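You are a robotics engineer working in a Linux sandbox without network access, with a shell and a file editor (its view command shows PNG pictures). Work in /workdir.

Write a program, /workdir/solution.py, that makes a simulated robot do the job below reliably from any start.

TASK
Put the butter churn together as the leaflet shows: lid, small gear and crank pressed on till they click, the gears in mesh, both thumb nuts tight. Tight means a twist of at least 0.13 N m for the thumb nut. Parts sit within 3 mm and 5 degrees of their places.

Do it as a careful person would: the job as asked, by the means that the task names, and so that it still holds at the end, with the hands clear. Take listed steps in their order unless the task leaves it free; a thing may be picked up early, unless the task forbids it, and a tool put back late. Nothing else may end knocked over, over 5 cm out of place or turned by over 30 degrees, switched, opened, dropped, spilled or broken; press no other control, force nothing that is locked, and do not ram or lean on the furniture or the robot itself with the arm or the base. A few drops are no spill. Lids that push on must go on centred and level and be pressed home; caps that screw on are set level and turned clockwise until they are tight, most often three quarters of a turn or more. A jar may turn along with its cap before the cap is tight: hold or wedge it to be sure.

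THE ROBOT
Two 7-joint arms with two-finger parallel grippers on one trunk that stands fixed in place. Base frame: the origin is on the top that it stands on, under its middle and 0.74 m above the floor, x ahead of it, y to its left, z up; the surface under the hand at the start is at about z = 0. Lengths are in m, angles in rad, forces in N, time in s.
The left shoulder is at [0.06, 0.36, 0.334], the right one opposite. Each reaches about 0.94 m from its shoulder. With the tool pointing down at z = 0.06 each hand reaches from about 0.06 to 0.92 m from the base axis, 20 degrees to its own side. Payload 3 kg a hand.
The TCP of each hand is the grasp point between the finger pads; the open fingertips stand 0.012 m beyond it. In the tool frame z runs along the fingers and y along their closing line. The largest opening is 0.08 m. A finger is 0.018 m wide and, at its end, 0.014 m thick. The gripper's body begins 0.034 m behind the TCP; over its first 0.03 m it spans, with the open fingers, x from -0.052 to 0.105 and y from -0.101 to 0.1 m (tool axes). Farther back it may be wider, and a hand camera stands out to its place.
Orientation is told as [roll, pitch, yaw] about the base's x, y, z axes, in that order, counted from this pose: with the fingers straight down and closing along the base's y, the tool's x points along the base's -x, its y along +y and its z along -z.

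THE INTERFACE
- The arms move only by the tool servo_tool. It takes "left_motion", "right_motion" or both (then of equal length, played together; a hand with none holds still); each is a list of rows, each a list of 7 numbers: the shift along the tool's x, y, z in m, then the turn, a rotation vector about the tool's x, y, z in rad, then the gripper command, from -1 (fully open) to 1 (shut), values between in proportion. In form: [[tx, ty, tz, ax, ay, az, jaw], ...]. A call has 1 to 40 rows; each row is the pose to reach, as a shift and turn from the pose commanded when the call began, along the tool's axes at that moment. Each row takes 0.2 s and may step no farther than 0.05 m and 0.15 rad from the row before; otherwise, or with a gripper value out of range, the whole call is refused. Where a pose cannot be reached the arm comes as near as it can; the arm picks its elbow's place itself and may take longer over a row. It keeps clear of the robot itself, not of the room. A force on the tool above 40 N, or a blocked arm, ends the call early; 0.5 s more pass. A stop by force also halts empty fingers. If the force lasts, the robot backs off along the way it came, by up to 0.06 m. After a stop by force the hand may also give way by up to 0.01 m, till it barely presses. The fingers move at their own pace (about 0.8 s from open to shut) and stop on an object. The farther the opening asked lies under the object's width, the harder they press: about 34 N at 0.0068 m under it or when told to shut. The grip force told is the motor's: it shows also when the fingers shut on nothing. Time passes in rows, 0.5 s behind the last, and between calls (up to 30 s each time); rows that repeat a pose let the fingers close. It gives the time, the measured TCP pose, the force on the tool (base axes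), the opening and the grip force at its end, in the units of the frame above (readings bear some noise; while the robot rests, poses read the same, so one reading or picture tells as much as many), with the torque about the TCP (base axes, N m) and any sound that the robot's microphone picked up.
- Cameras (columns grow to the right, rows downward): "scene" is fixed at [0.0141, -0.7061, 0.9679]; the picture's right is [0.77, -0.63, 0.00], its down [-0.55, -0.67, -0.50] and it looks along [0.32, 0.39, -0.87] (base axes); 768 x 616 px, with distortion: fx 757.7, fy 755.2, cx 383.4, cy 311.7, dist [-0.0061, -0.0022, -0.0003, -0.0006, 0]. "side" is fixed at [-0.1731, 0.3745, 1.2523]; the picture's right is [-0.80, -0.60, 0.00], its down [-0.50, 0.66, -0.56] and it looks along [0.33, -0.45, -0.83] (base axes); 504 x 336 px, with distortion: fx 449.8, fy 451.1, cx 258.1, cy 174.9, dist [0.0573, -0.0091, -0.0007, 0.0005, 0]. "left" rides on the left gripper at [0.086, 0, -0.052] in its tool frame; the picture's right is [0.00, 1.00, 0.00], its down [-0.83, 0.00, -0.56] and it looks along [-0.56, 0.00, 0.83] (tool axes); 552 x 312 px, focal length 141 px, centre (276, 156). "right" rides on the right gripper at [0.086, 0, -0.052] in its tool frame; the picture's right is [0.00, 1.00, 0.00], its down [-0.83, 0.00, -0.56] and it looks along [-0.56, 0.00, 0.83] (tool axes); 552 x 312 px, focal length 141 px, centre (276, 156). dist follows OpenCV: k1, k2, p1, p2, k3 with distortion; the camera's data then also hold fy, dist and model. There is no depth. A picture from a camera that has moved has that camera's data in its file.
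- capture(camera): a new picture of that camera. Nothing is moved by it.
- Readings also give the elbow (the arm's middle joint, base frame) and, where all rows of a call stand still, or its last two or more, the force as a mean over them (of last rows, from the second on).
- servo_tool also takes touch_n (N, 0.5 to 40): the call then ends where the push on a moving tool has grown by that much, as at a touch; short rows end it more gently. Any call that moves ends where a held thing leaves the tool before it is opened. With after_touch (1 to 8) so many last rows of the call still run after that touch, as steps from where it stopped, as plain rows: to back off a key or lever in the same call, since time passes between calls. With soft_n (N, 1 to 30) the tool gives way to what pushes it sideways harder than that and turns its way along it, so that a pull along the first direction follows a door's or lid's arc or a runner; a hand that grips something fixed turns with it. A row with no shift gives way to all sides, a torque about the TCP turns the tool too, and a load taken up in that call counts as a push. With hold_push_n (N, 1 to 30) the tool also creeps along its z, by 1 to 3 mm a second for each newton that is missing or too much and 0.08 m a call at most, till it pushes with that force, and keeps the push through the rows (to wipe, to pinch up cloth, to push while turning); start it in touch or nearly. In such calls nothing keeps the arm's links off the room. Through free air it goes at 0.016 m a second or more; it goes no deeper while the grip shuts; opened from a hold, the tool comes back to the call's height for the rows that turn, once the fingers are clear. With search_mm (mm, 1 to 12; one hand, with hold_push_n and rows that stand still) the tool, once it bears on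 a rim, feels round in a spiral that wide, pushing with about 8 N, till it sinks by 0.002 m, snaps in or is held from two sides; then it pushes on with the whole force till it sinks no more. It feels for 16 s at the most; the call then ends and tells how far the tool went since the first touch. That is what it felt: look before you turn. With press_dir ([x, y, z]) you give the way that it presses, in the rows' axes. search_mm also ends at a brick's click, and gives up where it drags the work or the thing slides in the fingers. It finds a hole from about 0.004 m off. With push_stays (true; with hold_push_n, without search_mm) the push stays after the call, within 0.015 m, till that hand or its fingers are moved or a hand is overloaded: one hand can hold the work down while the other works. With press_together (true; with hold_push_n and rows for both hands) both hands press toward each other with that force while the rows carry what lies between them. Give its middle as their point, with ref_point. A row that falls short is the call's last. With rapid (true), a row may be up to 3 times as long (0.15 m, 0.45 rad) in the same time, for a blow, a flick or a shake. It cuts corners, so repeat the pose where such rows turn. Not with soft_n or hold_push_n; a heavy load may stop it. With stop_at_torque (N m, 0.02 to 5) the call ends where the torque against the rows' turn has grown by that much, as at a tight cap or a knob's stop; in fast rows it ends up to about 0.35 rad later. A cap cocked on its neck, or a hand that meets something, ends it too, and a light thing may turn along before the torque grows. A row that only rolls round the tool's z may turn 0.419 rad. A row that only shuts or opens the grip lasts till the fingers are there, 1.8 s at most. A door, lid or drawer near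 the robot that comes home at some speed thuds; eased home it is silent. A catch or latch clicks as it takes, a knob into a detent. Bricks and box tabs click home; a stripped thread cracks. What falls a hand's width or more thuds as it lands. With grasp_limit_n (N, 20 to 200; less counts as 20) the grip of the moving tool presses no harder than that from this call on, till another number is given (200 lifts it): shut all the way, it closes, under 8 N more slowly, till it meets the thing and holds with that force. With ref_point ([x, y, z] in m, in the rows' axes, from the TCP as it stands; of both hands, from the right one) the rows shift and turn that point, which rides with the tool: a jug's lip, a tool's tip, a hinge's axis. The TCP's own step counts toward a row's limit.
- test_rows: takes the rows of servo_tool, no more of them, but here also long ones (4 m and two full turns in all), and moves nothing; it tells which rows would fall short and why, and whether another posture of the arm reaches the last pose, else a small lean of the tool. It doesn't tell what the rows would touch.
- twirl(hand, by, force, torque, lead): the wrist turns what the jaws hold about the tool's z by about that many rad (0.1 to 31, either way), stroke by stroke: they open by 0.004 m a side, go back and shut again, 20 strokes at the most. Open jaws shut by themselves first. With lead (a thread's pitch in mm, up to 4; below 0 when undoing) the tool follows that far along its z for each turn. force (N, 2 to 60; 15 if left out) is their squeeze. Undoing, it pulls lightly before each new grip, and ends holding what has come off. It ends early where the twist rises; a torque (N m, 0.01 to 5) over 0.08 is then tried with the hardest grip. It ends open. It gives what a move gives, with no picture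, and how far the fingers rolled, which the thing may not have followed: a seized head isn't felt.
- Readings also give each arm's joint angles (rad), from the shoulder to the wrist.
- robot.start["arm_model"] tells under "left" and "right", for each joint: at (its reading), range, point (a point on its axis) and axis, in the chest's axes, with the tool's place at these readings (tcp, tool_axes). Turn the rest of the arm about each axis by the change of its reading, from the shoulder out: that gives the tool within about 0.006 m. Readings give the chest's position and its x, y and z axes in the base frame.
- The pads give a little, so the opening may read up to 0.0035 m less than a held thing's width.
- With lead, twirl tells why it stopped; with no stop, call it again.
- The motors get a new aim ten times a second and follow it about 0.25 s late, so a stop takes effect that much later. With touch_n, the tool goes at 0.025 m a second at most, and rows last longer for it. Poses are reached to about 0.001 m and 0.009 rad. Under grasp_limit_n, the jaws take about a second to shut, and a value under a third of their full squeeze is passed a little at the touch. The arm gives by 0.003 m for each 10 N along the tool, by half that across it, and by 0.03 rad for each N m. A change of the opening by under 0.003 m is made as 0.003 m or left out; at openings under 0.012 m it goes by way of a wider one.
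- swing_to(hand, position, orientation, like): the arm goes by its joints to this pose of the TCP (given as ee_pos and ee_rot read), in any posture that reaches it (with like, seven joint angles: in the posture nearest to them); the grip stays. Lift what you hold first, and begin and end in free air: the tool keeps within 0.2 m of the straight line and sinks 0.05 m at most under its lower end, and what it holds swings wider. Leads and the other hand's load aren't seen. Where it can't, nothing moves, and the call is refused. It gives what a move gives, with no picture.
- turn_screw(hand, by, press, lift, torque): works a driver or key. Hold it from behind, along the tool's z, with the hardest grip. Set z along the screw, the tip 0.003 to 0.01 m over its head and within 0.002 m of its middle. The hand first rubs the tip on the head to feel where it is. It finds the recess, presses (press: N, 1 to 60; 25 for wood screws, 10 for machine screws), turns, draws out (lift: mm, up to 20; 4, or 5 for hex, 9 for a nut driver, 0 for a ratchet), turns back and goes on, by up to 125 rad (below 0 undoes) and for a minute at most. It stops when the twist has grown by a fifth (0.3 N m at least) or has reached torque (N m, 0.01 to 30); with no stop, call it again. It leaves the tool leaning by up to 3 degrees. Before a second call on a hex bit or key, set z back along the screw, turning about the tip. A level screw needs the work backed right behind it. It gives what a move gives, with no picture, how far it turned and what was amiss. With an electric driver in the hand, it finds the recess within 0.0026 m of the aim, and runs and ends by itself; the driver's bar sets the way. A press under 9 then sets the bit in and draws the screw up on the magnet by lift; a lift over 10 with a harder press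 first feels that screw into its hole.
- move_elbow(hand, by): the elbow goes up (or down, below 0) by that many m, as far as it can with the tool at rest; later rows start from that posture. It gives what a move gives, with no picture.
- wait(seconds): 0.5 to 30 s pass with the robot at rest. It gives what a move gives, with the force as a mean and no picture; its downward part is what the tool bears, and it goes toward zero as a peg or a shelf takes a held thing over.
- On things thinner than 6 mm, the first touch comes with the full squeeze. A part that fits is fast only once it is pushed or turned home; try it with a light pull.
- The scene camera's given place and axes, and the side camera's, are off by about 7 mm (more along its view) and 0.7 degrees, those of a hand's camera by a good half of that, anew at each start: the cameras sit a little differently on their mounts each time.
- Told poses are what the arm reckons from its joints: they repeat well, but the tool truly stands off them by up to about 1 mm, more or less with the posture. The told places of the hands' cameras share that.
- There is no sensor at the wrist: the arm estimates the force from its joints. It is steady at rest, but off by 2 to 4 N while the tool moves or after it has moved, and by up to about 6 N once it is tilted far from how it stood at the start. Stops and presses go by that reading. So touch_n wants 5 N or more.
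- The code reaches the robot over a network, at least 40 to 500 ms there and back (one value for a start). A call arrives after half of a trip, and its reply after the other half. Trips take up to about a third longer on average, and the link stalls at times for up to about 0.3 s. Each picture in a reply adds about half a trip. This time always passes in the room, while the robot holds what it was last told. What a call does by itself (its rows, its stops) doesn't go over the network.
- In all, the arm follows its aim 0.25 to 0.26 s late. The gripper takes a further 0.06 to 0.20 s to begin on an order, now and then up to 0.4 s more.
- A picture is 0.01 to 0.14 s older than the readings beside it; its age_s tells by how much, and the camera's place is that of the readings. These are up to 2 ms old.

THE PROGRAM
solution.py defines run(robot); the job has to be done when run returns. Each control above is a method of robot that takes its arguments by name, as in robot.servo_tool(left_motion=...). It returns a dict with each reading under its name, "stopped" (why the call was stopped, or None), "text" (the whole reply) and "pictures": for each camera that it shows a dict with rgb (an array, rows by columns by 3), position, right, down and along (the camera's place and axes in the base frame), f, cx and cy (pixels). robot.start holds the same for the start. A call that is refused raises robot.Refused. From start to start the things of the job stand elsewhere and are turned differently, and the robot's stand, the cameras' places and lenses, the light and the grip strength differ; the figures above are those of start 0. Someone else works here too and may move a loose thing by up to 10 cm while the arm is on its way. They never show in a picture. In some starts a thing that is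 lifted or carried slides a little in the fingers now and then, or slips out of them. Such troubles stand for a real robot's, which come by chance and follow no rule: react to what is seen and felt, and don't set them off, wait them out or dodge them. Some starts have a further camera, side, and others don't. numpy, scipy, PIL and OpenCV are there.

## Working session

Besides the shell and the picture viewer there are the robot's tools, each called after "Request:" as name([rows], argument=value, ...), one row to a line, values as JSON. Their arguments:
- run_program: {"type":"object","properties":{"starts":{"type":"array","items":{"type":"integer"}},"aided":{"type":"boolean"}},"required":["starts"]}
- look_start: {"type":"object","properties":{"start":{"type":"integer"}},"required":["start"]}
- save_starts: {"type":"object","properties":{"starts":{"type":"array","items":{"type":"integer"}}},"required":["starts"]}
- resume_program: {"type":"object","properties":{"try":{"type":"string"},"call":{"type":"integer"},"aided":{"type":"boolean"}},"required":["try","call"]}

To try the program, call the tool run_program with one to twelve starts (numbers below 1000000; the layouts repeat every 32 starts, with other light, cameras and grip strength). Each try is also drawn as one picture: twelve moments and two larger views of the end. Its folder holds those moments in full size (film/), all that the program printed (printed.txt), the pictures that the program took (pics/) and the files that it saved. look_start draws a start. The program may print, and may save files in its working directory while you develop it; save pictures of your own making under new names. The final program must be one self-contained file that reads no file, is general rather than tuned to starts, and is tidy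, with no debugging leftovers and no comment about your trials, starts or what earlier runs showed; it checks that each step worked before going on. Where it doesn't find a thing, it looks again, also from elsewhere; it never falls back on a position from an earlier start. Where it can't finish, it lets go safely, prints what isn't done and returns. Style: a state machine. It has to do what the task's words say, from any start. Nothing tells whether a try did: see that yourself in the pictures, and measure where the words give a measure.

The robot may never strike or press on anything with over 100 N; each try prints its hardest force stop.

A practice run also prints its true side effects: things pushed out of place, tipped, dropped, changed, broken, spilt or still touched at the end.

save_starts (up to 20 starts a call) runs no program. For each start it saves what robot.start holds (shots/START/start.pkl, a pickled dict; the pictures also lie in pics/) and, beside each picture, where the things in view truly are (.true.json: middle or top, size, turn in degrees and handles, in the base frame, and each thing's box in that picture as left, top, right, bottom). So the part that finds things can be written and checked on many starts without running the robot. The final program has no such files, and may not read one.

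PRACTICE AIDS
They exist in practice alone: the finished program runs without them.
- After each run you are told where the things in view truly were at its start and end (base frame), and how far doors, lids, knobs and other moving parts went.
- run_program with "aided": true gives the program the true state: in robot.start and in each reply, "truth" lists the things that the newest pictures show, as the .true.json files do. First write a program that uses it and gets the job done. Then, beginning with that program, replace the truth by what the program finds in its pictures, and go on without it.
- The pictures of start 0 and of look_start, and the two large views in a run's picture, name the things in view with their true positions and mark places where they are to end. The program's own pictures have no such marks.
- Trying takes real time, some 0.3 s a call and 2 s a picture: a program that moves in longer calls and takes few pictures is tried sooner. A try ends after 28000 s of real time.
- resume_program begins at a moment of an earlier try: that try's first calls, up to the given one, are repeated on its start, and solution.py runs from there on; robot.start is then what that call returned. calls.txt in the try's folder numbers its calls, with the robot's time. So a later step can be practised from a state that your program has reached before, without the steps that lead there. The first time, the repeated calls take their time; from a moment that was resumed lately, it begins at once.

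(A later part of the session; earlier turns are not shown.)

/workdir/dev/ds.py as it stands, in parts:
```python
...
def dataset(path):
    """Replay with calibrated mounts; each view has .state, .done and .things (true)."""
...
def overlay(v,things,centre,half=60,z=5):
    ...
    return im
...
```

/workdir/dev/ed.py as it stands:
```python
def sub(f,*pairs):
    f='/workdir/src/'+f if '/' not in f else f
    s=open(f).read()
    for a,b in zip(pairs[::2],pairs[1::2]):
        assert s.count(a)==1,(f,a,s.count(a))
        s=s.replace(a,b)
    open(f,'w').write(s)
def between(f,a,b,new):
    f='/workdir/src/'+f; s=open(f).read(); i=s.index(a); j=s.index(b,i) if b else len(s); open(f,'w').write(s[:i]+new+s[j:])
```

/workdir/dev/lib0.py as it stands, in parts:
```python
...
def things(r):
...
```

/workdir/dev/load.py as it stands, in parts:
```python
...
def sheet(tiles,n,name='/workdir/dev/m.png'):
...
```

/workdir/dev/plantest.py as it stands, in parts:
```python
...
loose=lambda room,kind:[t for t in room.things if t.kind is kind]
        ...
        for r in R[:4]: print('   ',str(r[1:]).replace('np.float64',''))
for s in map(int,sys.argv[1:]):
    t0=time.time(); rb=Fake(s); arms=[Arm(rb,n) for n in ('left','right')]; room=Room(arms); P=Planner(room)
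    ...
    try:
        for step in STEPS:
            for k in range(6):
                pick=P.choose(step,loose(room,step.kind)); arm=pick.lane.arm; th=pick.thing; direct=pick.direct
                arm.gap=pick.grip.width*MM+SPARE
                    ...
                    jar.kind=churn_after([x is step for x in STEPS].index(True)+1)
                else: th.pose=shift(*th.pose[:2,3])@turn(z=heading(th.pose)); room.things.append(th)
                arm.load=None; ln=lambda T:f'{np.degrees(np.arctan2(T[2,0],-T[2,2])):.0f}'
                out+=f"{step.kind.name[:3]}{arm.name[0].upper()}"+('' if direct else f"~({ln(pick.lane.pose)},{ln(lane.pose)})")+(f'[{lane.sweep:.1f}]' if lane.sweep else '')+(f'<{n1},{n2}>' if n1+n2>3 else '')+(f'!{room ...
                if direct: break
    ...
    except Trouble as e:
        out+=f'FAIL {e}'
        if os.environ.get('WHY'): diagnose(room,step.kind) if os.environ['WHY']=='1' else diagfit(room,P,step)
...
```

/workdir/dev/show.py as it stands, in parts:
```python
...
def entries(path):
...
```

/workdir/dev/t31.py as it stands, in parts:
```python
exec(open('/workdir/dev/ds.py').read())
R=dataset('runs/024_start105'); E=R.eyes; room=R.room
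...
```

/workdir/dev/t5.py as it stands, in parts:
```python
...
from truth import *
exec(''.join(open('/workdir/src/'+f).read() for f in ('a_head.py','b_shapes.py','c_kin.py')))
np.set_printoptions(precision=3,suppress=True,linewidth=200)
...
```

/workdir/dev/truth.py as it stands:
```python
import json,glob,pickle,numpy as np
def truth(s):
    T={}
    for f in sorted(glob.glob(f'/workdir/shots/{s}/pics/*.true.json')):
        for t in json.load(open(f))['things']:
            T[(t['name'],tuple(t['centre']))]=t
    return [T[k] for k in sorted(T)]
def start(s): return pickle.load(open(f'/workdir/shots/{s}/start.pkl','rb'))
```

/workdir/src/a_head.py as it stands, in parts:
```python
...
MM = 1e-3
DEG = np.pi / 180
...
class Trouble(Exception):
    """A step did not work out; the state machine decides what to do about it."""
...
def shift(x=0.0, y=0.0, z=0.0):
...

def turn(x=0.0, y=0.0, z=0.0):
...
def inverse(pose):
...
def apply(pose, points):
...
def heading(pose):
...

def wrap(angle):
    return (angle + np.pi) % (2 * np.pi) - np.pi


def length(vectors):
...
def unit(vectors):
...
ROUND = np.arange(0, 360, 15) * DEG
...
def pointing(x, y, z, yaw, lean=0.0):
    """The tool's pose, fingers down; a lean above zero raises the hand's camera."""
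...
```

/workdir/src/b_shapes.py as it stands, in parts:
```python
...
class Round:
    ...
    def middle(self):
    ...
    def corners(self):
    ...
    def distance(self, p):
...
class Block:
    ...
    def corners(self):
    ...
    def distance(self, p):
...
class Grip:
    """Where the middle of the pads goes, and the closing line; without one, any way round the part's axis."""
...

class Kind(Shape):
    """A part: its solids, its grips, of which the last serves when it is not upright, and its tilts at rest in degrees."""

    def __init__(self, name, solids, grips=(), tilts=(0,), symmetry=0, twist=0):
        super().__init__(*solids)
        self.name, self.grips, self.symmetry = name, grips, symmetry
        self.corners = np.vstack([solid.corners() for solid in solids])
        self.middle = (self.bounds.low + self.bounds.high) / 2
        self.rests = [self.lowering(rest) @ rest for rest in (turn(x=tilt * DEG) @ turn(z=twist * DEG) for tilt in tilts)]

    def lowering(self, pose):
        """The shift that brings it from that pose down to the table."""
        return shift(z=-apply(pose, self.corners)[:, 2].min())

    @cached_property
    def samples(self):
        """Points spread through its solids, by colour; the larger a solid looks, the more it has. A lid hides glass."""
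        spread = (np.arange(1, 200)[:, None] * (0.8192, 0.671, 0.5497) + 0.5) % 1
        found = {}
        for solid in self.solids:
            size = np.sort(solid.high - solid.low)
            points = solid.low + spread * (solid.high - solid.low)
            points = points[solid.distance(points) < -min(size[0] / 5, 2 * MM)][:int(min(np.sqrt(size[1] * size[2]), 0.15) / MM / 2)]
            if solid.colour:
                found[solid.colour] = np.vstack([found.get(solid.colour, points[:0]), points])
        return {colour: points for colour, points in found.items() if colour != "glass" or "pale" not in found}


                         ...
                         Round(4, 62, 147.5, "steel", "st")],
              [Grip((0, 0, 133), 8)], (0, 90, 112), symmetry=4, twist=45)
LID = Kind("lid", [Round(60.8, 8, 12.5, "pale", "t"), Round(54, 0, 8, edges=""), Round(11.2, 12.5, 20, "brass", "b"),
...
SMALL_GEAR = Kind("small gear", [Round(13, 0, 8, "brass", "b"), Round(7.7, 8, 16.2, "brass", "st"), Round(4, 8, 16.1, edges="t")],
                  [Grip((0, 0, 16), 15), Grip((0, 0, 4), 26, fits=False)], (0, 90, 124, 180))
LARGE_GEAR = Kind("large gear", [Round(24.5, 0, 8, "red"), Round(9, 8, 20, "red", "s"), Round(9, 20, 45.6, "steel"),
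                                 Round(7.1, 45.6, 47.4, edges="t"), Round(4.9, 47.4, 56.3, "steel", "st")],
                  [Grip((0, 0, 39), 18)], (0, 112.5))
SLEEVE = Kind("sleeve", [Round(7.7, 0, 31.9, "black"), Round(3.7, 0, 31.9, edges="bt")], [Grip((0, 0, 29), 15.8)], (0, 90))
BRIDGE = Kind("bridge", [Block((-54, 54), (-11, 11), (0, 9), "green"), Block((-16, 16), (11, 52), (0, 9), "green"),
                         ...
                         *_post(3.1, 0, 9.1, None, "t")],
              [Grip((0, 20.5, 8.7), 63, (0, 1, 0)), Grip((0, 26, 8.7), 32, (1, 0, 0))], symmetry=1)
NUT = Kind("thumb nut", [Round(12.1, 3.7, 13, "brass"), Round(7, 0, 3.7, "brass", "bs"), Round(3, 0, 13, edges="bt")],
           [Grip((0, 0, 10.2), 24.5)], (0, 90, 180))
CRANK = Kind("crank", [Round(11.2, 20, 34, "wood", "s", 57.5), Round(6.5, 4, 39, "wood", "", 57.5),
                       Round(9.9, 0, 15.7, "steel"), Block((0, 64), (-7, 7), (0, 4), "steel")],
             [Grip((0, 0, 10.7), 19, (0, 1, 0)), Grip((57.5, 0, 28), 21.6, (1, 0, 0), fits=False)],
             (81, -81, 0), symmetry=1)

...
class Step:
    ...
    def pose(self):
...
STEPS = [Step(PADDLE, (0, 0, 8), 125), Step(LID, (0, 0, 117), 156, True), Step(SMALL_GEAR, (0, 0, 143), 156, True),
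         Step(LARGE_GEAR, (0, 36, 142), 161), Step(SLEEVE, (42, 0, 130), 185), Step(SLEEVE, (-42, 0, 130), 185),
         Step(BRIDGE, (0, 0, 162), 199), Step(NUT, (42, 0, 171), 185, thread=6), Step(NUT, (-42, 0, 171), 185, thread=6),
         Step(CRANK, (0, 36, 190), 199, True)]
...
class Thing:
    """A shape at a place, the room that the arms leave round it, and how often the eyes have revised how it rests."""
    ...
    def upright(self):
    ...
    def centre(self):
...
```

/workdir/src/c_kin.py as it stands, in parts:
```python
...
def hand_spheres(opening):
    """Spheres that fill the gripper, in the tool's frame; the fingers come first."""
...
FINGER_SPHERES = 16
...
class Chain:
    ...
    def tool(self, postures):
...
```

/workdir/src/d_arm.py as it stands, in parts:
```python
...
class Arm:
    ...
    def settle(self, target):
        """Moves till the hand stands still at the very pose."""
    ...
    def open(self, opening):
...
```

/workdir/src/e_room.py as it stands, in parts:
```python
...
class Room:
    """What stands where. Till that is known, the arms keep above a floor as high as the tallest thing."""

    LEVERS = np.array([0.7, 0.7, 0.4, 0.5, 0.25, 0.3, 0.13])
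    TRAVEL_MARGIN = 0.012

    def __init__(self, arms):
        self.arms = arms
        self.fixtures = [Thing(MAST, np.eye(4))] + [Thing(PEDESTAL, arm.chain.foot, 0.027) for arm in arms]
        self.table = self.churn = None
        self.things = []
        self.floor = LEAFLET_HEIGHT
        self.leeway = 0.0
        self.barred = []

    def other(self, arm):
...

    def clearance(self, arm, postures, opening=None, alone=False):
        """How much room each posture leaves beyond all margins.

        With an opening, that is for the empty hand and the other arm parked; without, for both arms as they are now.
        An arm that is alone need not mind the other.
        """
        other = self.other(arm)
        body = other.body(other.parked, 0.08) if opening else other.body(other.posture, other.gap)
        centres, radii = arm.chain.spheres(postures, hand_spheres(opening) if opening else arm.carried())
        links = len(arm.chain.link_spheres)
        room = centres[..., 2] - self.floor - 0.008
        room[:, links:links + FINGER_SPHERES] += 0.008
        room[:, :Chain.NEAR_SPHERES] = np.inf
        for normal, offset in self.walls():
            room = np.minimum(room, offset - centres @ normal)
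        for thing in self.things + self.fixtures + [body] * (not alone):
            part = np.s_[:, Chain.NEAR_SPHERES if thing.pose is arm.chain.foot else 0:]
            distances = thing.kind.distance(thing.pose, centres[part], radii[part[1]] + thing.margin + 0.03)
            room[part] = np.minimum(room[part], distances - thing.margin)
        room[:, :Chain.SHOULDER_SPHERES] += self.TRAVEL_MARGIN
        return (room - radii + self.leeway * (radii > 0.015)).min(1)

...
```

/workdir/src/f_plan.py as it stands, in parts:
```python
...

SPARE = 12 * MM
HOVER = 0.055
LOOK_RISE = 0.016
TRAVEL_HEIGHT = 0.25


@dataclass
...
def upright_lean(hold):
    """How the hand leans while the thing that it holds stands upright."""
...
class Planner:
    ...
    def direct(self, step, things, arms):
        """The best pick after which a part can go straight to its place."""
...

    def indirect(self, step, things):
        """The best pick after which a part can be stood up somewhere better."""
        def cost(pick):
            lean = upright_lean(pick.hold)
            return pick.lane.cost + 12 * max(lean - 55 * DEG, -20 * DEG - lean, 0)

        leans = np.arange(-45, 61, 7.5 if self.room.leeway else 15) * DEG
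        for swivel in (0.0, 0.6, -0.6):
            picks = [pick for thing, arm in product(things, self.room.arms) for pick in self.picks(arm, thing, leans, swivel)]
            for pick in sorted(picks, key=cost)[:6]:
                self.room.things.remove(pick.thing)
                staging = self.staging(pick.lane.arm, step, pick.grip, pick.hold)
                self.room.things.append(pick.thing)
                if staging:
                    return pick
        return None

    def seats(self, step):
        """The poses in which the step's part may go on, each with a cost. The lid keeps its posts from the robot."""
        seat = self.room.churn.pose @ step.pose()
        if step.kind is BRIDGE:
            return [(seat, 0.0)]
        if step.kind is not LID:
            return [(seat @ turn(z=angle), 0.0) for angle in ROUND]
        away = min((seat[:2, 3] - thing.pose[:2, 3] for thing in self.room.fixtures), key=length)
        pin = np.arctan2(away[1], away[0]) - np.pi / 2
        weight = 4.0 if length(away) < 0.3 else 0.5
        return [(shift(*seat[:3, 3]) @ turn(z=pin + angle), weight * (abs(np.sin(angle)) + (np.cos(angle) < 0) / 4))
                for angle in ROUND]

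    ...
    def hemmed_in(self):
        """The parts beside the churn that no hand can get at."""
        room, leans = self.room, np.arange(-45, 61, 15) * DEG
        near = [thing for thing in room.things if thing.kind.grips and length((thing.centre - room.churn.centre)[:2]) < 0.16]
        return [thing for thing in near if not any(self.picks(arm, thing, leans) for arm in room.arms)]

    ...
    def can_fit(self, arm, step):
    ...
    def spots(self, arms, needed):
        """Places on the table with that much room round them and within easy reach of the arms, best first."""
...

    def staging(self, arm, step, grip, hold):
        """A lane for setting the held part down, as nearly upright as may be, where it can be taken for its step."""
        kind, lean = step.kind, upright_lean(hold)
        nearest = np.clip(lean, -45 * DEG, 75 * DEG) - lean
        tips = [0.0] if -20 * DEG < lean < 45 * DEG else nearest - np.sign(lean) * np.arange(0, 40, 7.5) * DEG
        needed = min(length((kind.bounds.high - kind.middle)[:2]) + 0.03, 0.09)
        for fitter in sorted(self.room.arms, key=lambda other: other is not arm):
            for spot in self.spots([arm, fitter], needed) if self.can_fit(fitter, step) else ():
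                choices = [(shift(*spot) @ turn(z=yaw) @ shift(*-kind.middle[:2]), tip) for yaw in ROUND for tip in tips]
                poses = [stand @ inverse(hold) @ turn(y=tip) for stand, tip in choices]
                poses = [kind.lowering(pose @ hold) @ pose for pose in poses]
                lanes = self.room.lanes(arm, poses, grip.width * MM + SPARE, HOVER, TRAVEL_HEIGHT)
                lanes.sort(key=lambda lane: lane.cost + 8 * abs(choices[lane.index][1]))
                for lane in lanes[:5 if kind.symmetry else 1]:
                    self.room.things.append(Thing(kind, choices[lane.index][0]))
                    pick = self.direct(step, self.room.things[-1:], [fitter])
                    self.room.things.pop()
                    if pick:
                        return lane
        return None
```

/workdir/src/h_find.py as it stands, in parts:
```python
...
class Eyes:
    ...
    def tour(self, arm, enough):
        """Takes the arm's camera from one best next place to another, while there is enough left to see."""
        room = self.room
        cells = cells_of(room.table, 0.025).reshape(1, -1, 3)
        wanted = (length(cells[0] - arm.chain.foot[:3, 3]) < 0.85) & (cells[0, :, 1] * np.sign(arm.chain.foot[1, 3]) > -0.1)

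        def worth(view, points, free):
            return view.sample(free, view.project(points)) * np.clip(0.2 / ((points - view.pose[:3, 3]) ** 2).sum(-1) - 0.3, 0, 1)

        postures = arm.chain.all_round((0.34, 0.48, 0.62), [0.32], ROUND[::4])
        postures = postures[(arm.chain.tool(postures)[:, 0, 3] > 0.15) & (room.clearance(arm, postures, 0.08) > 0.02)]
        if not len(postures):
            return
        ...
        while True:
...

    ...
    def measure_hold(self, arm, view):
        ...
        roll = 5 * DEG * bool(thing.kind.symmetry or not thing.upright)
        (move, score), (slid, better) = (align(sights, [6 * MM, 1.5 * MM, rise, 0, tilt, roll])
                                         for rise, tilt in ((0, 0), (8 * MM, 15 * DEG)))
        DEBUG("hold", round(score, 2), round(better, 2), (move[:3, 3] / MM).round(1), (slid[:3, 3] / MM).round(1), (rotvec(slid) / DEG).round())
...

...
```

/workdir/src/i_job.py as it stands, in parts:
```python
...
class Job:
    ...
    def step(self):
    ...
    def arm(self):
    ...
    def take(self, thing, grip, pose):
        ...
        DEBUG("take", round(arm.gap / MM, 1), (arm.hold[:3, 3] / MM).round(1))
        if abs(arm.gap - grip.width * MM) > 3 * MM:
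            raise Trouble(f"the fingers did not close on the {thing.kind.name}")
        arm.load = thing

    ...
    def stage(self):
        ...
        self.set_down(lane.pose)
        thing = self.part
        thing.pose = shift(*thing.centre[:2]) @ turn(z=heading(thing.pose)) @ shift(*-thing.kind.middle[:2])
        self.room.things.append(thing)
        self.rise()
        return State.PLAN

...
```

```bash
cd /workdir && export OMP_NUM_THREADS=1 && cat > dev/t34.py <<'E'
import sys,glob,numpy as np
sys.path.insert(0,'/workdir/dev')
from show import entries
w=lambda a:(a+180)%360-180
for path in sorted(sum([glob.glob('runs/'+p+'*') for p in sys.argv[1].split(',')],[])):
    rows=[]; prev=None; free=[]
    for n,name,kw,r in entries(path):
        if name=='note':
            if r[1]=='state':
                if rows and r[2]!='TIGHTEN':
                    tw=[x[1] for x in rows[:-4]]
                    print(path[-8:],s,'free',np.round([np.mean(tw),np.std(tw),np.max(tw)],2) if tw else '', '|'.join(f' {a} tw{b} nut{c} jar{d} F{e} g{f} ' for a,b,c,d,e,f in rows[-int(sys.argv[2]):])); rows=[]
                st=r[2]
            if r[1]=='push': F=r[2]
            if r[1]=='stroke':
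                if cur and prev: rows.append((r[2],r[4],round(w(cur[0]-cur[1]-prev[0]+prev[1])),round(w(cur[1]-prev[1])),F,gf))
                prev=cur
        elif name!='capture':
            s='left' if 'left_motion' in kw or kw.get('hand')=='left' else 'right'
            p=np.array(r[s+'_ee_pos']); T=r.get('truth') or []
            if r[s+'_grip_force']>5: gf=round(r[s+'_grip_force'])
            nut=[t for t in T if t['name']=='thumb nut' and np.linalg.norm(t['centre']-p)<0.03]; br=[t for t in T if t['name']=='gear bridge']
            cur=(nut[0]['yaw'],br[0]['yaw']) if nut and br else None
E
python dev/t34.py 026 4; grep -l twirl dev/*.py; python dev/show.py runs/026_start117 "state,locate,polish,survey,hold,gearlike" 405 507 | cut -c1-900
```

```text
start103 left free [0.  0.  0.1]  35.3 tw0.02 nut-20 jar0 F16 g32 | 35.6 tw0.01 nut-18 jar-1 F18 g32 | 35.9 tw0.16 nut-17 jar0 F15 g32 | 36.2 tw0.27 nut-12 jar-1 F12 g32 
start103 left free [0.  0.  0.1]  35.1 tw0.04 nut-17 jar-1 F14 g32 | 35.4 tw0.12 nut-16 jar0 F16 g32 | 35.7 tw0.3 nut-12 jar-1 F15 g32 | 35.8 tw0.25 nut1 jar-2 F15 g32 
start107 right free [0.  0.  0.1]  35.6 tw0.0 nut-17 jar1 F20 g42 | 35.9 tw0.02 nut-18 jar0 F23 g42 | 36.2 tw0.19 nut-17 jar0 F22 g42 | 36.3 tw0.22 nut-4 jar-1 F22 g42 
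start107 right free [0.  0.  0.1]  20.3 tw0.03 nut-33 jar0 F1 g42 | 20.7 tw0.0 nut-20 jar-1 F28 g42 | 24.6 tw0.01 nut121 jar1 F9 g41 | 25.4 tw0.01 nut-51 jar0 F1 g42 
start107 right free [0.  0.  0.1]  35.2 tw0.01 nut-19 jar0 F22 g42 | 35.6 tw0.04 nut-19 jar0 F23 g42 | 35.9 tw0.24 nut-18 jar0 F23 g42 | 36.0 tw0.26 nut-5 jar0 F23 g42 
start109 left free [-0.   0.1  0.1]  35.1 tw0.05 nut-18 jar0 F17 g41 | 35.5 tw0.04 nut-15 jar-3 F18 g41 | 35.8 tw0.29 nut-13 jar-2 F16 g41 | 35.9 tw0.18 nut-3 jar-2 F19 g40 
start109 left free [-0.   0.   0.1]  36.3 tw0.17 nut-17 jar0 F20 g42 | 36.4 tw0.12 nut-8 jar0 F19 g41 | 36.7 tw0.28 nut-14 jar-1 F21 g41 | 36.8 tw0.22 nut0 jar-1 F19 g42 
start111 right free [0.  0.  0.1]  35.0 tw-0.02 nut-19 jar-1 F17 g39 | 35.3 tw0.03 nut-18 jar0 F18 g40 | 35.6 tw0.25 nut-18 jar0 F20 g39 | 35.8 tw0.25 nut-5 jar0 F18 g38 
start111 right free [-0.   0.   0.1]  37.4 tw0.0 nut-20 jar-1 F15 g39 | 37.7 tw0.12 nut-19 jar0 F16 g40 | 38.1 tw0.3 nut-16 jar-1 F14 g39 | 38.2 tw0.34 nut0 jar-1 F13 g39 
start117 left free [-0.   0.1  0.1]  35.0 tw-0.01 nut-19 jar1 F15 g32 | 35.4 tw0.02 nut-18 jar1 F17 g32 | 35.7 tw0.19 nut-15 jar-1 F19 g32 | 35.8 tw0.16 nut-3 jar-3 F17 g32 
start117 left free [0.1 0.1 0.3]  39.4 tw0.06 nut-19 jar0 F25 g32 | 39.7 tw0.16 nut-20 jar0 F25 g32 | 40.0 tw0.0 nut-19 jar0 F22 g32 | 40.3 tw0.12 nut-19 jar0 F25 g32 
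start117 left free [0.1 0.1 0.2]  50.2 tw0.09 nut-20 jar0 F23 g32 | 50.5 tw0.12 nut-18 jar0 F23 g33 | 50.8 tw0.17 nut-20 jar0 F25 g32 | 51.0 tw0.18 nut-9 jar0 F21 g32 
start140 left free [0.  0.  0.1]  37.6 tw0.2 nut-17 jar-1 F19 g34 | 37.7 tw0.15 nut-6 jar-1 F18 g34 | 38.0 tw0.35 nut-16 jar-2 F16 g34 | 38.1 tw0.42 nut-3 jar-2 F18 g34 
start140 left free [0.  0.  0.1]  37.2 tw0.03 nut-19 jar0 F18 g34 | 37.5 tw0.13 nut-18 jar0 F17 g34 | 37.8 tw0.28 nut-17 jar0 F19 g33 | 38.0 tw0.25 nut-1 jar-1 F17 g34 
dev/ex11.py
dev/ex7.py
 polish churn [(0, 1.29, 1.41), (0, 1.25, 1.37), (0, 1.18, 1.3)];
 <PLAN8 c407 t751> <PICK c407 t751> polish thumb nut [(180, 1.57, 2.0), (90, 1.1, 1.52), (90, 0.95, 1.37)]; locate thumb nut [(1.9), (1.57)] [ 293.9 -327.2    0. ] 0; polish thumb nut [(180, 1.1, 1.53), (90, 0.76, 1.18), (90, 0.64, 1.06)]; locate thumb nut [(1.57), (1.1)] [ 293.6 -327.3    0. ] 0; gearlike thumb nut -0.75;
 <RECOVER c420 t772>
 <SURVEY c422 t775> polish thumb nut [(0, 1.03, 1.51), (180, 1.09, 1.43), (90, 0.84, 1.17), (90, 0.76, 1.1)]; survey [] ;
 <PLAN8 c468 t862> <PICK c468 t862> polish thumb nut [(180, 1.38, 1.8), (90, 0.88, 1.3), (90, 0.75, 1.17)]; locate thumb nut [(1.54), (1.38)] [ 267.8 -356.9    0. ] 0; polish thumb nut [(180, 1.18, 1.62), (90, 0.71, 1.14), (90, 0.66, 1.09)]; locate thumb nut [(1.35), (1.18)] [ 266.9 -355.9    0. ] 0; gearlike thumb nut -0.34; <STAGE c480 t896> hold 0.95 1.29 [0.8 0.3 0. ] [-2.2  0.   4.3] [  0. -13.   0.]; hold 1.17 1.19 [0.  0.5 0. ] [0.4 0.4 0.4] [ 0. -3.  0.];
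 <PLAN8 c488 t909> <PICK c488 t909> polish thumb nut [(180, 1.6, 2.03), (90, 1.01, 1.44), (90, 0.86, 1.3)]; locate thumb nut [(1.71), (1.6)] [ 419.4 -140.6    0. ] 0; polish thumb nut [(180, 1.63, 2.06), (90, 1.17, 1.59), (90, 1.0, 1.42)]; locate thumb nut [(1.67), (1.63)] [ 418.  -139.7    0. ] 0; gearlike thumb nut -0.56; <AIM c500 t929> hold 1.02 1.31 [2.5 0.  0. ] [-2.4 -0.5  4.1] [ 0. -1.  0.]; polish churn [(0, 1.21, 1.5), (0, 1.13, 1.42), (0, 0.7, 0.99), (0, 0.69, 0.99)]; locate churn [(1.3), (1.21)] [ 257.5 -204.4    0. ] 0; hold 1.17 1.18 [-0.1  0.4  0. ] [ 1.6  0.1 -1.4] [0. 1. 0.]; polish churn [(0, 1.2, 1.49), (0, 1.01, 1.3), (0, 0.72, 1.0), (0, 0.71, 0.99)]; locate churn [(1.22), (1.2)] [ 257.4 -204.5    0. ] 0; <SEAT c506 t938> <TIGHTEN c507 t940>
```

```bash
cd /workdir && export OMP_NUM_THREADS=1 && cat dev/ds.py dev/runlog.py dev/aid.py
```

```text
exec(open('/workdir/dev/load.py').read())
import show
def dataset(path):
    """Replay with calibrated mounts; each view has .state, .done and .things (true)."""
    R=Replay(path); notes=[(e[0],e[3]) for e in R.log if e[1]=='note']
    ms=[w for n,w in notes if w[1]=='mounts']
    if not ms:
        job=Job(Tape(path)); job.start(); job.survey(); ms=[(0,0,[a.mount for a in job.room.arms])]
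    for a,m in zip(R.arms,ms[0][2]): a.mount=m
    for v in R.views:
        v.state,v.done=[w[2:4] for n,w in notes if w[1]=='state' and n<v.n][-1]; v.things=[true_thing(t) for t in v.truth or []]; v.load=[]
    return R
def overlay(v,things,centre,half=60,z=5):
    c=np.clip(v.project(centre),half,v.size-half).astype(int)-half
    im=cv2.resize(v.rgb[c[1]:c[1]+2*half,c[0]:c[0]+2*half,::-1],None,fx=z,fy=z,interpolation=cv2.INTER_CUBIC)
    for t in things:
        for p in (v.project(outline(v,t,[o for o in things if o is not t])[:,:3])-c)*z: cv2.circle(im,(int(p[0]),int(p[1])),1,(255,0,255),-1)
    return im
def why(room,arm,q,opening=None):
    c,r=arm.chain.spheres(q,hand_spheres(opening) if opening else arm.carried()); c=c[0]; other=room.other(arm); out=[]
    for k,(n,o) in enumerate(room.walls()): d=o-c@n-r; out.append((d.min(),f'wall{k}',d.argmin()))
    d=c[:,2]-r-room.floor; d[:15]=9; out.append((d.min(),'floor',d.argmin()))
    for th,name in [(t,t.kind.name) for t in room.things]+list(zip(room.fixtures,('mast','pedL','pedR')))+[(other.body(other.parked,0.08) if opening else other.body(other.posture,other.gap),'other')]:
        d=th.kind.distance(th.pose,c)-r-th.margin
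        if th.pose is arm.chain.foot: d[:15]=9
        out.append((d.min(),name,d.argmin()))
    return [(float(round(a*1e3,1)),b,int(c)) for a,b,c in sorted(out)[:3]]
def readlog(path):
    out=[]
    with open(path+'/log.pkl','rb') as f:
        while True:
            try: e=pickle.load(f)
            except Exception: return out
            if e[1]!='note':
                for p in e[3].get('pictures',{}).values(): p['rgb']=cv2.imdecode(p['rgb'],1)
            out.append(e)
class Replay:
    """Views of a logged run, with the truth."""
    def __init__(s,path,limit=None):
        s.log=readlog(path); s.start=s.log[0][3]; s.arms=[Arm(s,n) for n in ('left','right')]; s.room=Room(s.arms); s.eyes=Eyes(s,s.room); s.views=[]; s.T={}
        s.see(s.start)
        for n,name,kw,r in s.log[1:]:
            if name=='note': continue
            if name=='capture':
                a=s.arms[kw['camera']=='right']; v=View(r['pictures'][a.name],s.room,a); v.n=n; v.truth=r.get('truth'); s.views.append(v)
                if limit and len(s.views)>=limit: break
                if not limit: s.see(r)
            elif 'left_ee_pos' in r:
                for a in s.arms: a.note(r)
    def see(s,r):
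        for t in r.get('truth') or []: s.T[(t['name'],tuple(t['centre']))]=t
class End(BaseException): pass
class Tape:
    """A robot that answers from a log."""
    class Refused(Exception): pass
    def __init__(s,path): s.log=[e for e in readlog(path) if e[1]!='note']; s.start=s.log[0][3]; s.k=0
    def __getattr__(s,name):
        def call(**kw):
            s.k+=1
            if s.k>=len(s.log) or s.log[s.k][1]!=name: s.last=(name,kw); raise End
            return s.log[s.k][3]
        return call
class Ghost:
    """A robot that moves at once and always shows its first pictures."""
    class Refused(Exception): pass
    def __init__(s,k):
        s.start=start(k); s.r=dict(s.start); s.r['stopped']=None; s.A={n:Arm(s,n) for n in ('left','right')}; s.time=0; s.shots=[]
    def put(s,n,q):
        T=s.A[n].chain.tool(q)[0]; s.time+=0.7+np.abs(q-s.r[n+'_joint angles']).max()/0.7; s.r=dict(s.r)
        s.r[n+'_joint angles']=list(q); s.r[n+'_ee_pos']=T[:3,3]; s.r[n+'_ee_rot']=Rotation.from_matrix((T@DOWN)[:3,:3]).as_euler('xyz'); return s.r
    def swing_to(s,hand,like,**k): return s.put(hand,np.array(like))
    def servo_tool(s,**k):
        n='left' if 'left_motion' in k else 'right'; row=k[n+'_motion'][-1]; q=np.array(s.r[n+'_joint angles']); c=s.A[n].chain
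        return s.put(n,c.solve((c.tool(q)[0]@shift(*row[:3])@turn(*row[3:6]))[None],q)[0][0])
    def capture(s,camera):
        a=s.A[camera]; p=dict(s.start['pictures'][camera]); M=a.chain.tool(s.r[camera+'_joint angles'])[0]@inverse(a.pose)
        p['position']=apply(M,p['position'])
        for k in ('right','down','along'): p[k]=M[:3,:3]@p[k]
        s.shots.append((camera[0],(M@a.pose)[:2,3].round(2).tolist(),round(heading(M@a.pose@DOWN)/DEG)))
        return {'pictures':{camera:p}}
NAMES={'small gear':SMALL_GEAR,'thumb nut':NUT,'black sleeve':SLEEVE,'large gear':LARGE_GEAR,'gear bridge':BRIDGE,'butter churn crank':CRANK,'butter churn lid':LID,'maple paddle':PADDLE,'butter churn jar':JAR,'butter churn leaflet':LEAFLET}
BOX={JAR:(0,0,62.5),PADDLE:(0,0,74),LID:(0,0,34),SMALL_GEAR:(0,0,8),LARGE_GEAR:(0,0,28.5),SLEEVE:(0,0,16),BRIDGE:(0,20.5,4.5),NUT:(0,0,6.5),CRANK:(29.5,0,19.5)}
def true_thing(t):
    k=NAMES[t['name']]; c=t['centre']; R=turn(z=t['yaw']*DEG)
    if k is LEAFLET: return Thing(k,shift(c[0],c[1])@R@shift(y=-0.0965)@turn(x=-36*DEG),0.006)
    p=shift(*c)@R@turn(x=t['tilt']*DEG if t['tilt']>20 else 0)@shift(*-np.array(BOX[k])*MM)
    if t['tilt']<=20 and p[2,3]<0.002: p[2,3]=0
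    return Thing(k,p)
```

```bash
cd /workdir && export OMP_NUM_THREADS=1 && cat > dev/t35.py <<'E'
exec(open('/workdir/dev/ds.py').read())
R=dataset('runs/026_start117')
tiles=[]
for v in R.views:
    if v.state in('PICK','AIM','STAGE') and v.done==8:
        ts=[t for t in v.things if t.kind is NUT and length(t.centre-v.tool[:3,3])<0.09]
        if ts:
            t=min(ts,key=lambda t:length(t.centre-v.tool[:3,3]))
            im=overlay(v,[],t.centre,24,6); cv2.putText(im,f'{v.n} {v.state} {t.pose[2,2]:.0f}',(4,16),0,0.5,(255,255,255)); tiles.append(im)
for v in R.views:
    if v.state in('AIM',) and v.done==7:
        ts=[t for t in v.things if t.kind is NUT and length(t.centre-v.tool[:3,3])<0.02]
        if ts: im=overlay(v,[],ts[0].centre,24,6); cv2.putText(im,f'{v.n} {v.state} {ts[0].pose[2,2]:.0f}',(4,16),0,0.5,(255,255,255)); tiles.append(im)
sheet(tiles,4)
E
timeout 300 python dev/t35.py
```

```text
(no output)
```

View /workdir/dev/m.png

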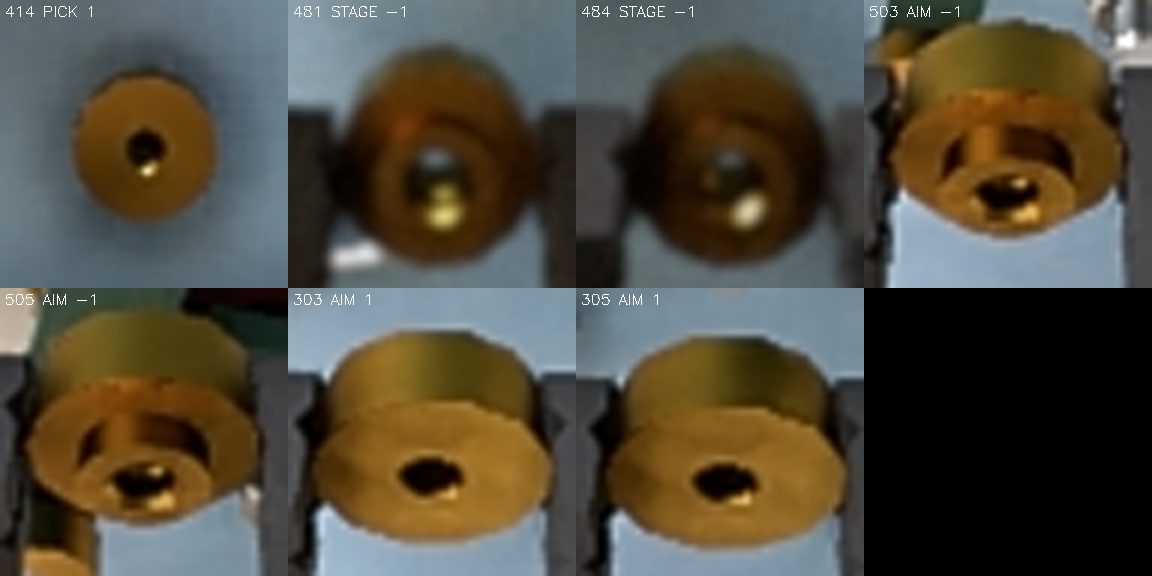

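```bash
cd /workdir && export OMP_NUM_THREADS=1 && cp -r src /tmp/src_026 && python - <<'E'
exec(open('/workdir/dev/ed.py').read())
sub('a_head.py','''def wrap(angle):''','''def tilt(pose):
    return np.arccos(np.clip(pose[2, 2], -1, 1))


def wrap(angle):''')
between('b_shapes.py','class Kind(Shape):','    def lowering(self, pose):','''class Kind(Shape):
    """A part: its solids, its grips, of which the last serves when it is not upright, and how it may rest.

    Its tilts at rest are in degrees; let go at no more than the steady tilt, it settles upright.
    """

    def __init__(self, name, solids, grips=(), tilts=(0,), steady=20, symmetry=0, twist=0):
        super().__init__(*solids)
        self.name, self.grips, self.symmetry = name, grips, symmetry
        self.corners = np.vstack([solid.corners() for solid in solids])
        self.middle = (self.bounds.low + self.bounds.high) / 2
        self.rests = [self.lowering(rest) @ rest for rest in (turn(x=each * DEG) @ turn(z=twist * DEG) for each in tilts)]
        self.basins = [(abs(each) * DEG, (15.5 if each else steady + 0.5) * DEG) for each in tilts]

''')
sub('b_shapes.py','''    @cached_property
    def samples(self):''','''    def settle(self, pose):
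        """The pose in which it comes to rest when let go in that one, and whether that outcome is sure."""
        share, rest = min((abs(rest - tilt(pose)) / width, rest) for rest, width in self.basins)
        pivot = shift(*apply(pose, self.middle))
        pose = pivot @ turn(*unit(np.cross((0, 0, 1), pose[:3, 2])) * (rest - tilt(pose))) @ inverse(pivot) @ pose
        return self.lowering(pose) @ pose, share <= 1

    @cached_property
    def samples(self):''',
'[Grip((0, 0, 133), 8)], (0, 90, 112), symmetry=4, twist=45)','[Grip((0, 0, 133), 8)], (0, 90, 112), 23, symmetry=4, twist=45)',
'[Grip((0, 0, 16), 15), Grip((0, 0, 4), 26, fits=False)], (0, 90, 124, 180))','[Grip((0, 0, 16), 15), Grip((0, 0, 4), 25.5, fits=False)], (0, 90, 124, 180), 50)',
'[Grip((0, 0, 39), 18)], (0, 112.5))','[Grip((0, 0, 39), 17.5)], (0, 112.5), 45)',
'[Grip((0, 0, 29), 15.8)], (0, 90))','[Grip((0, 0, 29), 15)], (0, 90), 15)',
'[Grip((0, 20.5, 8.7), 63, (0, 1, 0)), Grip((0, 26, 8.7), 32, (1, 0, 0))]','[Grip((0, 20.5, 8.7), 62.5, (0, 1, 0)), Grip((0, 26, 8.7), 31.5, (1, 0, 0))]',
'[Grip((0, 0, 10.2), 24.5)], (0, 90, 180))','[Grip((0, 0, 10.2), 24)], (0, 90, 180), 50)',
'[Grip((0, 0, 10.7), 19, (0, 1, 0)), Grip((57.5, 0, 28), 21.6, (1, 0, 0), fits=False)],\n             (81, -81, 0), symmetry=1)',
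'[Grip((0, 0, 10.7), 20, (0, 1, 0)), Grip((57.5, 0, 28), 21, (1, 0, 0), fits=False)],\n             (81, -81, 0), 30, symmetry=1)')
sub('f_plan.py','SPARE = 12 * MM','SPARE = 12.5 * MM','TRAVEL_HEIGHT = 0.25\n','TRAVEL_HEIGHT = 0.25\nLEANS = np.arange(-45, 61, 7.5) * DEG\n')
between('f_plan.py','    def indirect(self, step, things):','    def seats(self, step):','''    def indirect(self, step, things):
        """The best pick after which a part can be set down better than it is now."""
        for swivel in (0.0, 0.6, -0.6):
            options = [option for thing, arm in product(things, self.room.arms) for option in self.prospects(arm, thing, swivel)]
            for _, _, pick in sorted(options, key=first)[:6]:
                self.room.things.remove(pick.thing)
                staging = self.staging(pick.lane.arm, step, pick.grip, pick.hold)
                self.room.things.append(pick.thing)
                if staging:
                    return pick
        return None

    def prospects(self, arm, thing, swivel=0.0):
        """The best pick for each lean of the hand, with a cost and the least tilt at which it can leave the part."""
        picks = {}
        for pick in self.picks(arm, thing, LEANS, swivel):
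            picks.setdefault((pick.grip.width, round(upright_lean(pick.hold) / DEG)), pick)
        return [(pick.lane.cost + 12 * cost, tilt(rest), pick) for pick in picks.values()
                for cost, _, rest in self.ways_down(thing.kind, pick.grip, pick.hold)[:1]]

''')
between('f_plan.py','    def staging(self, arm, step, grip, hold):',None,'''    def ways_down(self, kind, grip, hold):
        """The tool's poses for letting a held part go over the origin, each after a cost and before the part's pose at rest."""
        hand, found = hand_spheres(grip.width * MM + SPARE), []
        leans = wrap(upright_lean(hold) + np.arange(0, 360, 7.5) * DEG)
        for lean in leans[(leans > -46 * DEG) & (leans < 76 * DEG)]:
            pose = pointing(0, 0, 0, 0, lean)
            pose = kind.lowering(pose @ hold) @ shift(*-apply(pose @ hold, kind.middle)[:2]) @ pose
            rest, sure = kind.settle(pose @ hold)
            if sure and self.room.headroom(apply(pose, hand[:, :3]), hand[:, 3]).min() > 0:
                found.append((tilt(rest) + abs(tilt(pose @ hold) - tilt(rest)) + 0.3 * max(abs(lean) - 45 * DEG, 0), pose, rest))
        return sorted(found, key=first)

    def serves(self, arm, step, thing):
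        """Whether the arm could take a part from there to its place or, if it is not upright, turn it nearer to that."""
        self.room.things.append(thing)
        if thing.upright:
            good = self.direct(step, [thing], [arm]) is not None
        else:
            good = any(least < tilt(thing.pose) - 0.1 for _, least, _ in self.prospects(arm, thing))
        self.room.things.pop()
        return good

    def staging(self, arm, step, grip, hold):
        """A lane for setting the held part down, as nearly upright as may be, where it can be taken for its step."""
        kind = step.kind
        needed = min(length((kind.bounds.high - kind.middle)[:2]) + 0.03, 0.09)
        takers = [each for each in (arm, self.room.other(arm)) if self.can_fit(each, step)]
        places = [(taker, spot) for taker in takers for spot in self.spots([arm, taker], needed)]
        for (_, pose, rest), (taker, spot) in product(self.ways_down(kind, grip, hold), places):
            moves = np.array([shift(*spot) @ turn(z=yaw) for yaw in ROUND])
            lanes = self.room.lanes(arm, moves @ pose, grip.width * MM + SPARE, HOVER, TRAVEL_HEIGHT)
            for lane in sorted(lanes, key=lambda lane: lane.cost)[:6 if kind.symmetry or tilt(rest) > 0.1 else 1]:
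                if self.serves(taker, step, Thing(kind, moves[lane.index] @ rest)):
                    return lane
        return None
''')
sub('f_plan.py','''        room, leans = self.room, np.arange(-45, 61, 15) * DEG
''','''        room = self.room
''','self.picks(arm, thing, leans) for arm in room.arms','self.picks(arm, thing, LEANS[::2]) for arm in room.arms')
sub('e_room.py','''        links = len(arm.chain.link_spheres)
        room = centres[..., 2] - self.floor - 0.008
        room[:, links:links + FINGER_SPHERES] += 0.008
''','''        links = len(arm.chain.link_spheres)
        room = centres[..., 2] - self.floor - self.FLOOR_MARGIN
        room[:, links:links + FINGER_SPHERES] += self.FLOOR_MARGIN
''','''    TRAVEL_MARGIN = 0.012
''','''    TRAVEL_MARGIN = 0.012
    FLOOR_MARGIN = 0.008
''','''    def clearance(self, arm''','''    def headroom(self, centres, radii):
        """How much room each of a hand's spheres leaves above the table."""
        return centres[:, 2] - radii - self.FLOOR_MARGIN * (np.arange(len(radii)) >= FINGER_SPHERES) + self.leeway * (radii > 0.015)

    def clearance(self, arm''')
sub('i_job.py','''        thing = self.part
        thing.pose = shift(*thing.centre[:2]) @ turn(z=heading(thing.pose)) @ shift(*-thing.kind.middle[:2])
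        self.room.things.append(thing)
''','''        self.part.pose = self.part.kind.settle(self.part.pose)[0]
        self.room.things.append(self.part)
''',"if abs(arm.gap - grip.width * MM) > 3 * MM:\n            raise Trouble(f\"the fingers did not close","if abs(arm.gap - grip.width * MM) > 2 * MM:\n            raise Trouble(f\"the fingers did not close")
sub('h_find.py','for rise, tilt in ((0, 0), (8 * MM, 15 * DEG))','for rise, tip in ((0, 0), (8 * MM, 15 * DEG))','[6 * MM, 1.5 * MM, rise, 0, tilt, roll]','[6 * MM, 1.5 * MM, rise, 0, tip, roll]')
E
grep -n "tilt" src/*.py | grep -v "tilt(" | head; cat dev/pt.sh; python - <<'E'
import sys; sys.path.insert(0,'/workdir/dev')
from show import entries
for n,name,kw,r in entries('/workdir/runs/026_start117'):
    if n==480 and name!='note': print([t for t in r['truth'] if 'nut' in t['name'] or 'crank' in t['name']])
E
```

```text
src/b_shapes.py:164:    Its tilts at rest are in degrees; let go at no more than the steady tilt, it settles upright.
src/b_shapes.py:167:    def __init__(self, name, solids, grips=(), tilts=(0,), steady=20, symmetry=0, twist=0):
src/b_shapes.py:172:        self.rests = [self.lowering(rest) @ rest for rest in (turn(x=each * DEG) @ turn(z=twist * DEG) for each in tilts)]
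src/b_shapes.py:173:        self.basins = [(abs(each) * DEG, (15.5 if each else steady + 0.5) * DEG) for each in tilts]
src/b_shapes.py:205:               tilts=[-36], symmetry=1)
src/f_plan.py:108:        """The best pick for each lean of the hand, with a cost and the least tilt at which it can leave the part."""
src/h_find.py:310:        """Finds how the part sits in the fingers. Its height and tilt stay as they were unless it has clearly slid."""
export OMP_NUM_THREADS=1; cd /workdir
python dev/plantest.py $(seq 0 15) > /tmp/a.txt 2>&1 & python dev/plantest.py $(seq 16 31) > /tmp/b.txt 2>&1; wait; cat /tmp/a.txt /tmp/b.txt | sed 's/park.*\]\] //; s/np.float64//g'
[{'name': 'thumb nut', 'centre': [0.265, -0.355, 0.243], 'size': [0.025, 0.025, 0.013], 'yaw': 67.0, 'tilt': 180, 'foot_top_z': [0.236, 0.249]}, {'name': 'thumb nut', 'centre': [0.282, -0.239, 0.178], 'size': [0.025, 0.025, 0.013], 'yaw': 84.0, 'tilt': 0, 'foot_top_z': [0.171, 0.184]}, {'name': 'butter churn crank', 'centre': [0.381, -0.432, 0.012], 'size': [0.078, 0.022, 0.039], 'yaw': -93.0, 'tilt': 81, 'foot_top_z': [-0.004, 0.028]}]
```

```bash
cd /workdir && export OMP_NUM_THREADS=1 && python - <<'E'
exec(open('/workdir/dev/ed.py').read())
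sub('/workdir/dev/plantest.py',"else: th.pose=shift(*th.pose[:2,3])@turn(z=heading(th.pose)); room.things.append(th)","else: tl=tilt(th.pose); th.pose=th.kind.settle(th.pose)[0]; room.things.append(th)",
"""f"~({ln(pick.lane.pose)},{ln(lane.pose)})")""","""f"~({ln(pick.lane.pose)},{ln(lane.pose)}:{tl/DEG:.0f})")""",
"""        for step in STEPS:
            for k in range(6):""","""        for step in STEPS:
            if os.environ.get('RND'): disturb(room,step,np.random.default_rng([s,int(os.environ['RND']),[x is step for x in STEPS].index(True)]))
            for k in range(6):""",
"for s in map(int,sys.argv[1:]):","""def disturb(room,step,rng):
    global out
    if rng.random()>0.5 and step.kind is not CRANK: return
    th=loose(room,step.kind)[0]
    for _ in range(50):
        a=rng.uniform(0,7); rest=th.kind.rests[rng.integers(len(th.kind.rests))]
        pose=shift(*th.centre[:2]+rng.uniform(0,0.1)*np.array([np.cos(a),np.sin(a)]))@turn(z=rng.uniform(0,7))@shift(*-apply(rest,th.kind.middle)[:2])@rest
        pts=apply(pose,th.kind.corners)
        if all(o.kind.distance(o.pose,pts).min()>0.02 for o in room.things+room.fixtures if o is not th) and (np.abs(apply(inverse(room.table.pose),pts))[:,:2]<room.table.kind.bounds.high[:2]-0.03).all():
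            th.pose=pose; out+=f'*{tilt(pose)/DEG:.0f}'; return
for s in map(int,sys.argv[1:]):""",
"out+=f'FAIL {e}'","out+=f'FAIL {e} {[t.centre.round(3) for t in loose(room,step.kind)]}'")
E
timeout 570 bash dev/pt.sh | sed -E 's/(pad|lid|sma|lar|sle|bri|thu|cra)[LR](\[[0-9.]+\])?(<[0-9,]+>)? //g'
```

```text
0: smaR~(-0,-0:0) larR~(-0,-0:0) briR~(15,15:0) thuR~(-0,-0:0) thuR~(-0,-0:0) craR~(45,-36:0)  15s
noroute left [((12.1), 'other', 38), ((26.6), 'pedR', 74), ((79.6), 'churn', 23)] [((10.7), 'mast', 65), ((70.5), 'pedL', 16), ((79.9), 'wall0', 8)] [ 0.9   0.37  0.5   1.77 -0.2   1.06 -0.49] [ 2.39 -0.49  0.    2.78 -0.66  1.38 -0.7 ]
noroute left [((12.1), 'other', 38), ((26.6), 'pedR', 74), ((79.6), 'churn', 23)] [((12.2), 'mast', 65), ((43.2), 'pedL', 16), ((76.4), 'wall0', 8)] [ 0.9   0.37  0.5   1.77 -0.2   1.06 -0.49] [ 2.23 -0.51  0.    2.91 -0.57  1.04 -0.81]
1: padR~(-0,-0:0) sleR~(15,15:0)<2,2> X X sleL~(37,38:0)<4,3> thuR~(-0,-0:0) thuL~(45,45:0) craR~(45,-36:0)  38s
2: briL~(-8,-8:0) craL~(45,-36:0)<4,3>  9s
3: sleR~(-15,-15:0) thuL~(30,30:0) craR~(-8,59:15)  10s
4: thuR~(-8,-7:0) craR~(45,-36:0)  5s
5: sleL~(7,7:0) briL~(15,15:0) thuL~(30,30:0) craL~(-23,58:0)  14s
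6: sleR~(-15,-15:0) briL<2,2>!6 thuR~(22,22:0) thuL~(37,38:0) craR~(45,-36:0)  17s
7: larL~(-15,-15:0) briR~(-0,-0:0) thuR~(15,15:0) thuR~(22,22:0) craR~(45,-36:0)  17s
8: briL~(30,30:0) thuR~(-15,-15:0) craR~(45,-36:0)  9s
9: briR~(-15,-15:0) thuR~(52,52:0)!6 craR~(-0,59:22)  10s
10: lidR~(-0,-0:0) briL~(7,7:0) thuR~(-0,-0:0) thuR~(-15,-15:0) craR~(45,-36:0)  12s
11: lidR~(-0,-0:0) smaL~(7,7:0) briL~(15,15:0) thuR~(-0,-0:0) thuR~(-15,-15:0) craR~(45,-36:0)  13s
12: SLIDE[-25.   7.] smaL~(45,45:0) sleR~(15,15:0) thuL~(-23,-23:0) craR~(45,-36:0)  18s
13: lidR~(-0,-0:0) larR~(7,7:0) sleL~(-23,-23:0) thuR~(-0,-0:0) thuR~(45,45:0) craR~(45,-36:0)  18s
14: smaR~(45,45:0) briL~(45,45:0) thuR~(-15,-15:0) craR~(45,-36:0)  10s
15: thuL~(45,45:0)<2,2> craR~(30,28:83) craR~(-0,59:22)  11s
16: thuR~(30,30:0) craR~(-15,59:8)  8s
17: briR~(45,45:0) thuR~(22,22:0) thuR~(30,30:0) craR~(45,-36:0)  8s
18: lidR~(-0,-0:0) smaL~(7,7:0) sleR~(-23,-23:0) briL~(-8,-8:0) thuR~(-0,-0:0) thuR~(15,15:0) craR~(45,-36:0)  17s
19: larR~(-15,-15:0) sleR~(-15,-15:0) thuL~(15,15:0) thuL~(-15,-15:0) craR~(-23,59:0)  12s
20: smaL~(7,7:0) craR~(-30,51:0)  11s
21: padR~(-0,-0:0) larR~(-8,-8:0) sleL~(22,22:0) briL~(15,15:0) thuR~(-0,-0:0) thuL~(30,30:0) craR~(-0,59:22)  19s
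22: padL~(37,37:0) sleR~(-8,-8:0) craR~(-23,59:0)  15s
23: thuL~(15,15:0) thuL~(-15,-15:0)<2,2> craR~(45,-36:0)  11s
24: smaR~(-8,-7:0) briL~(-15,-15:0) craR~(-15,59:8)<1,3>  10s
25: lidR~(-0,-0:0) thuR~(30,30:0) thuR~(37,38:0) craR~(45,-36:0)  11s
26: lidR~(-0,-0:0) sleR~(-0,-0:0) sleL~(15,15:0)<2,2> thuR~(-0,-0:0) thuL~(7,7:0) craR~(45,-36:0)  24s
27: lidR~(-0,-0:0) briR~(22,22:0) thuL~(22,22:0) thuR~(22,22:0) craR~(45,-36:0)  10s
28: padL~(15,15:0) thuL~(-23,-23:0) thuL~(45,45:0) craR~(45,-36:0)  12s
29: sleL~(7,7:0) sleR~(22,22:0) briL~(-8,-7:0) thuR~(-0,-0:0) thuL~(-8,-8:0) craR~(45,-36:0)  24s
30: briR~(-0,-0:0) thuR~(-0,-0:0) thuR~(-0,-0:0) craR~(37,-36:8)  20s
31: sleL~(-8,-8:0) briL~(-23,-23:0) thuR~(-0,-0:0) thuR~(-0,-0:0) craR~(45,-36:0)  13s
```

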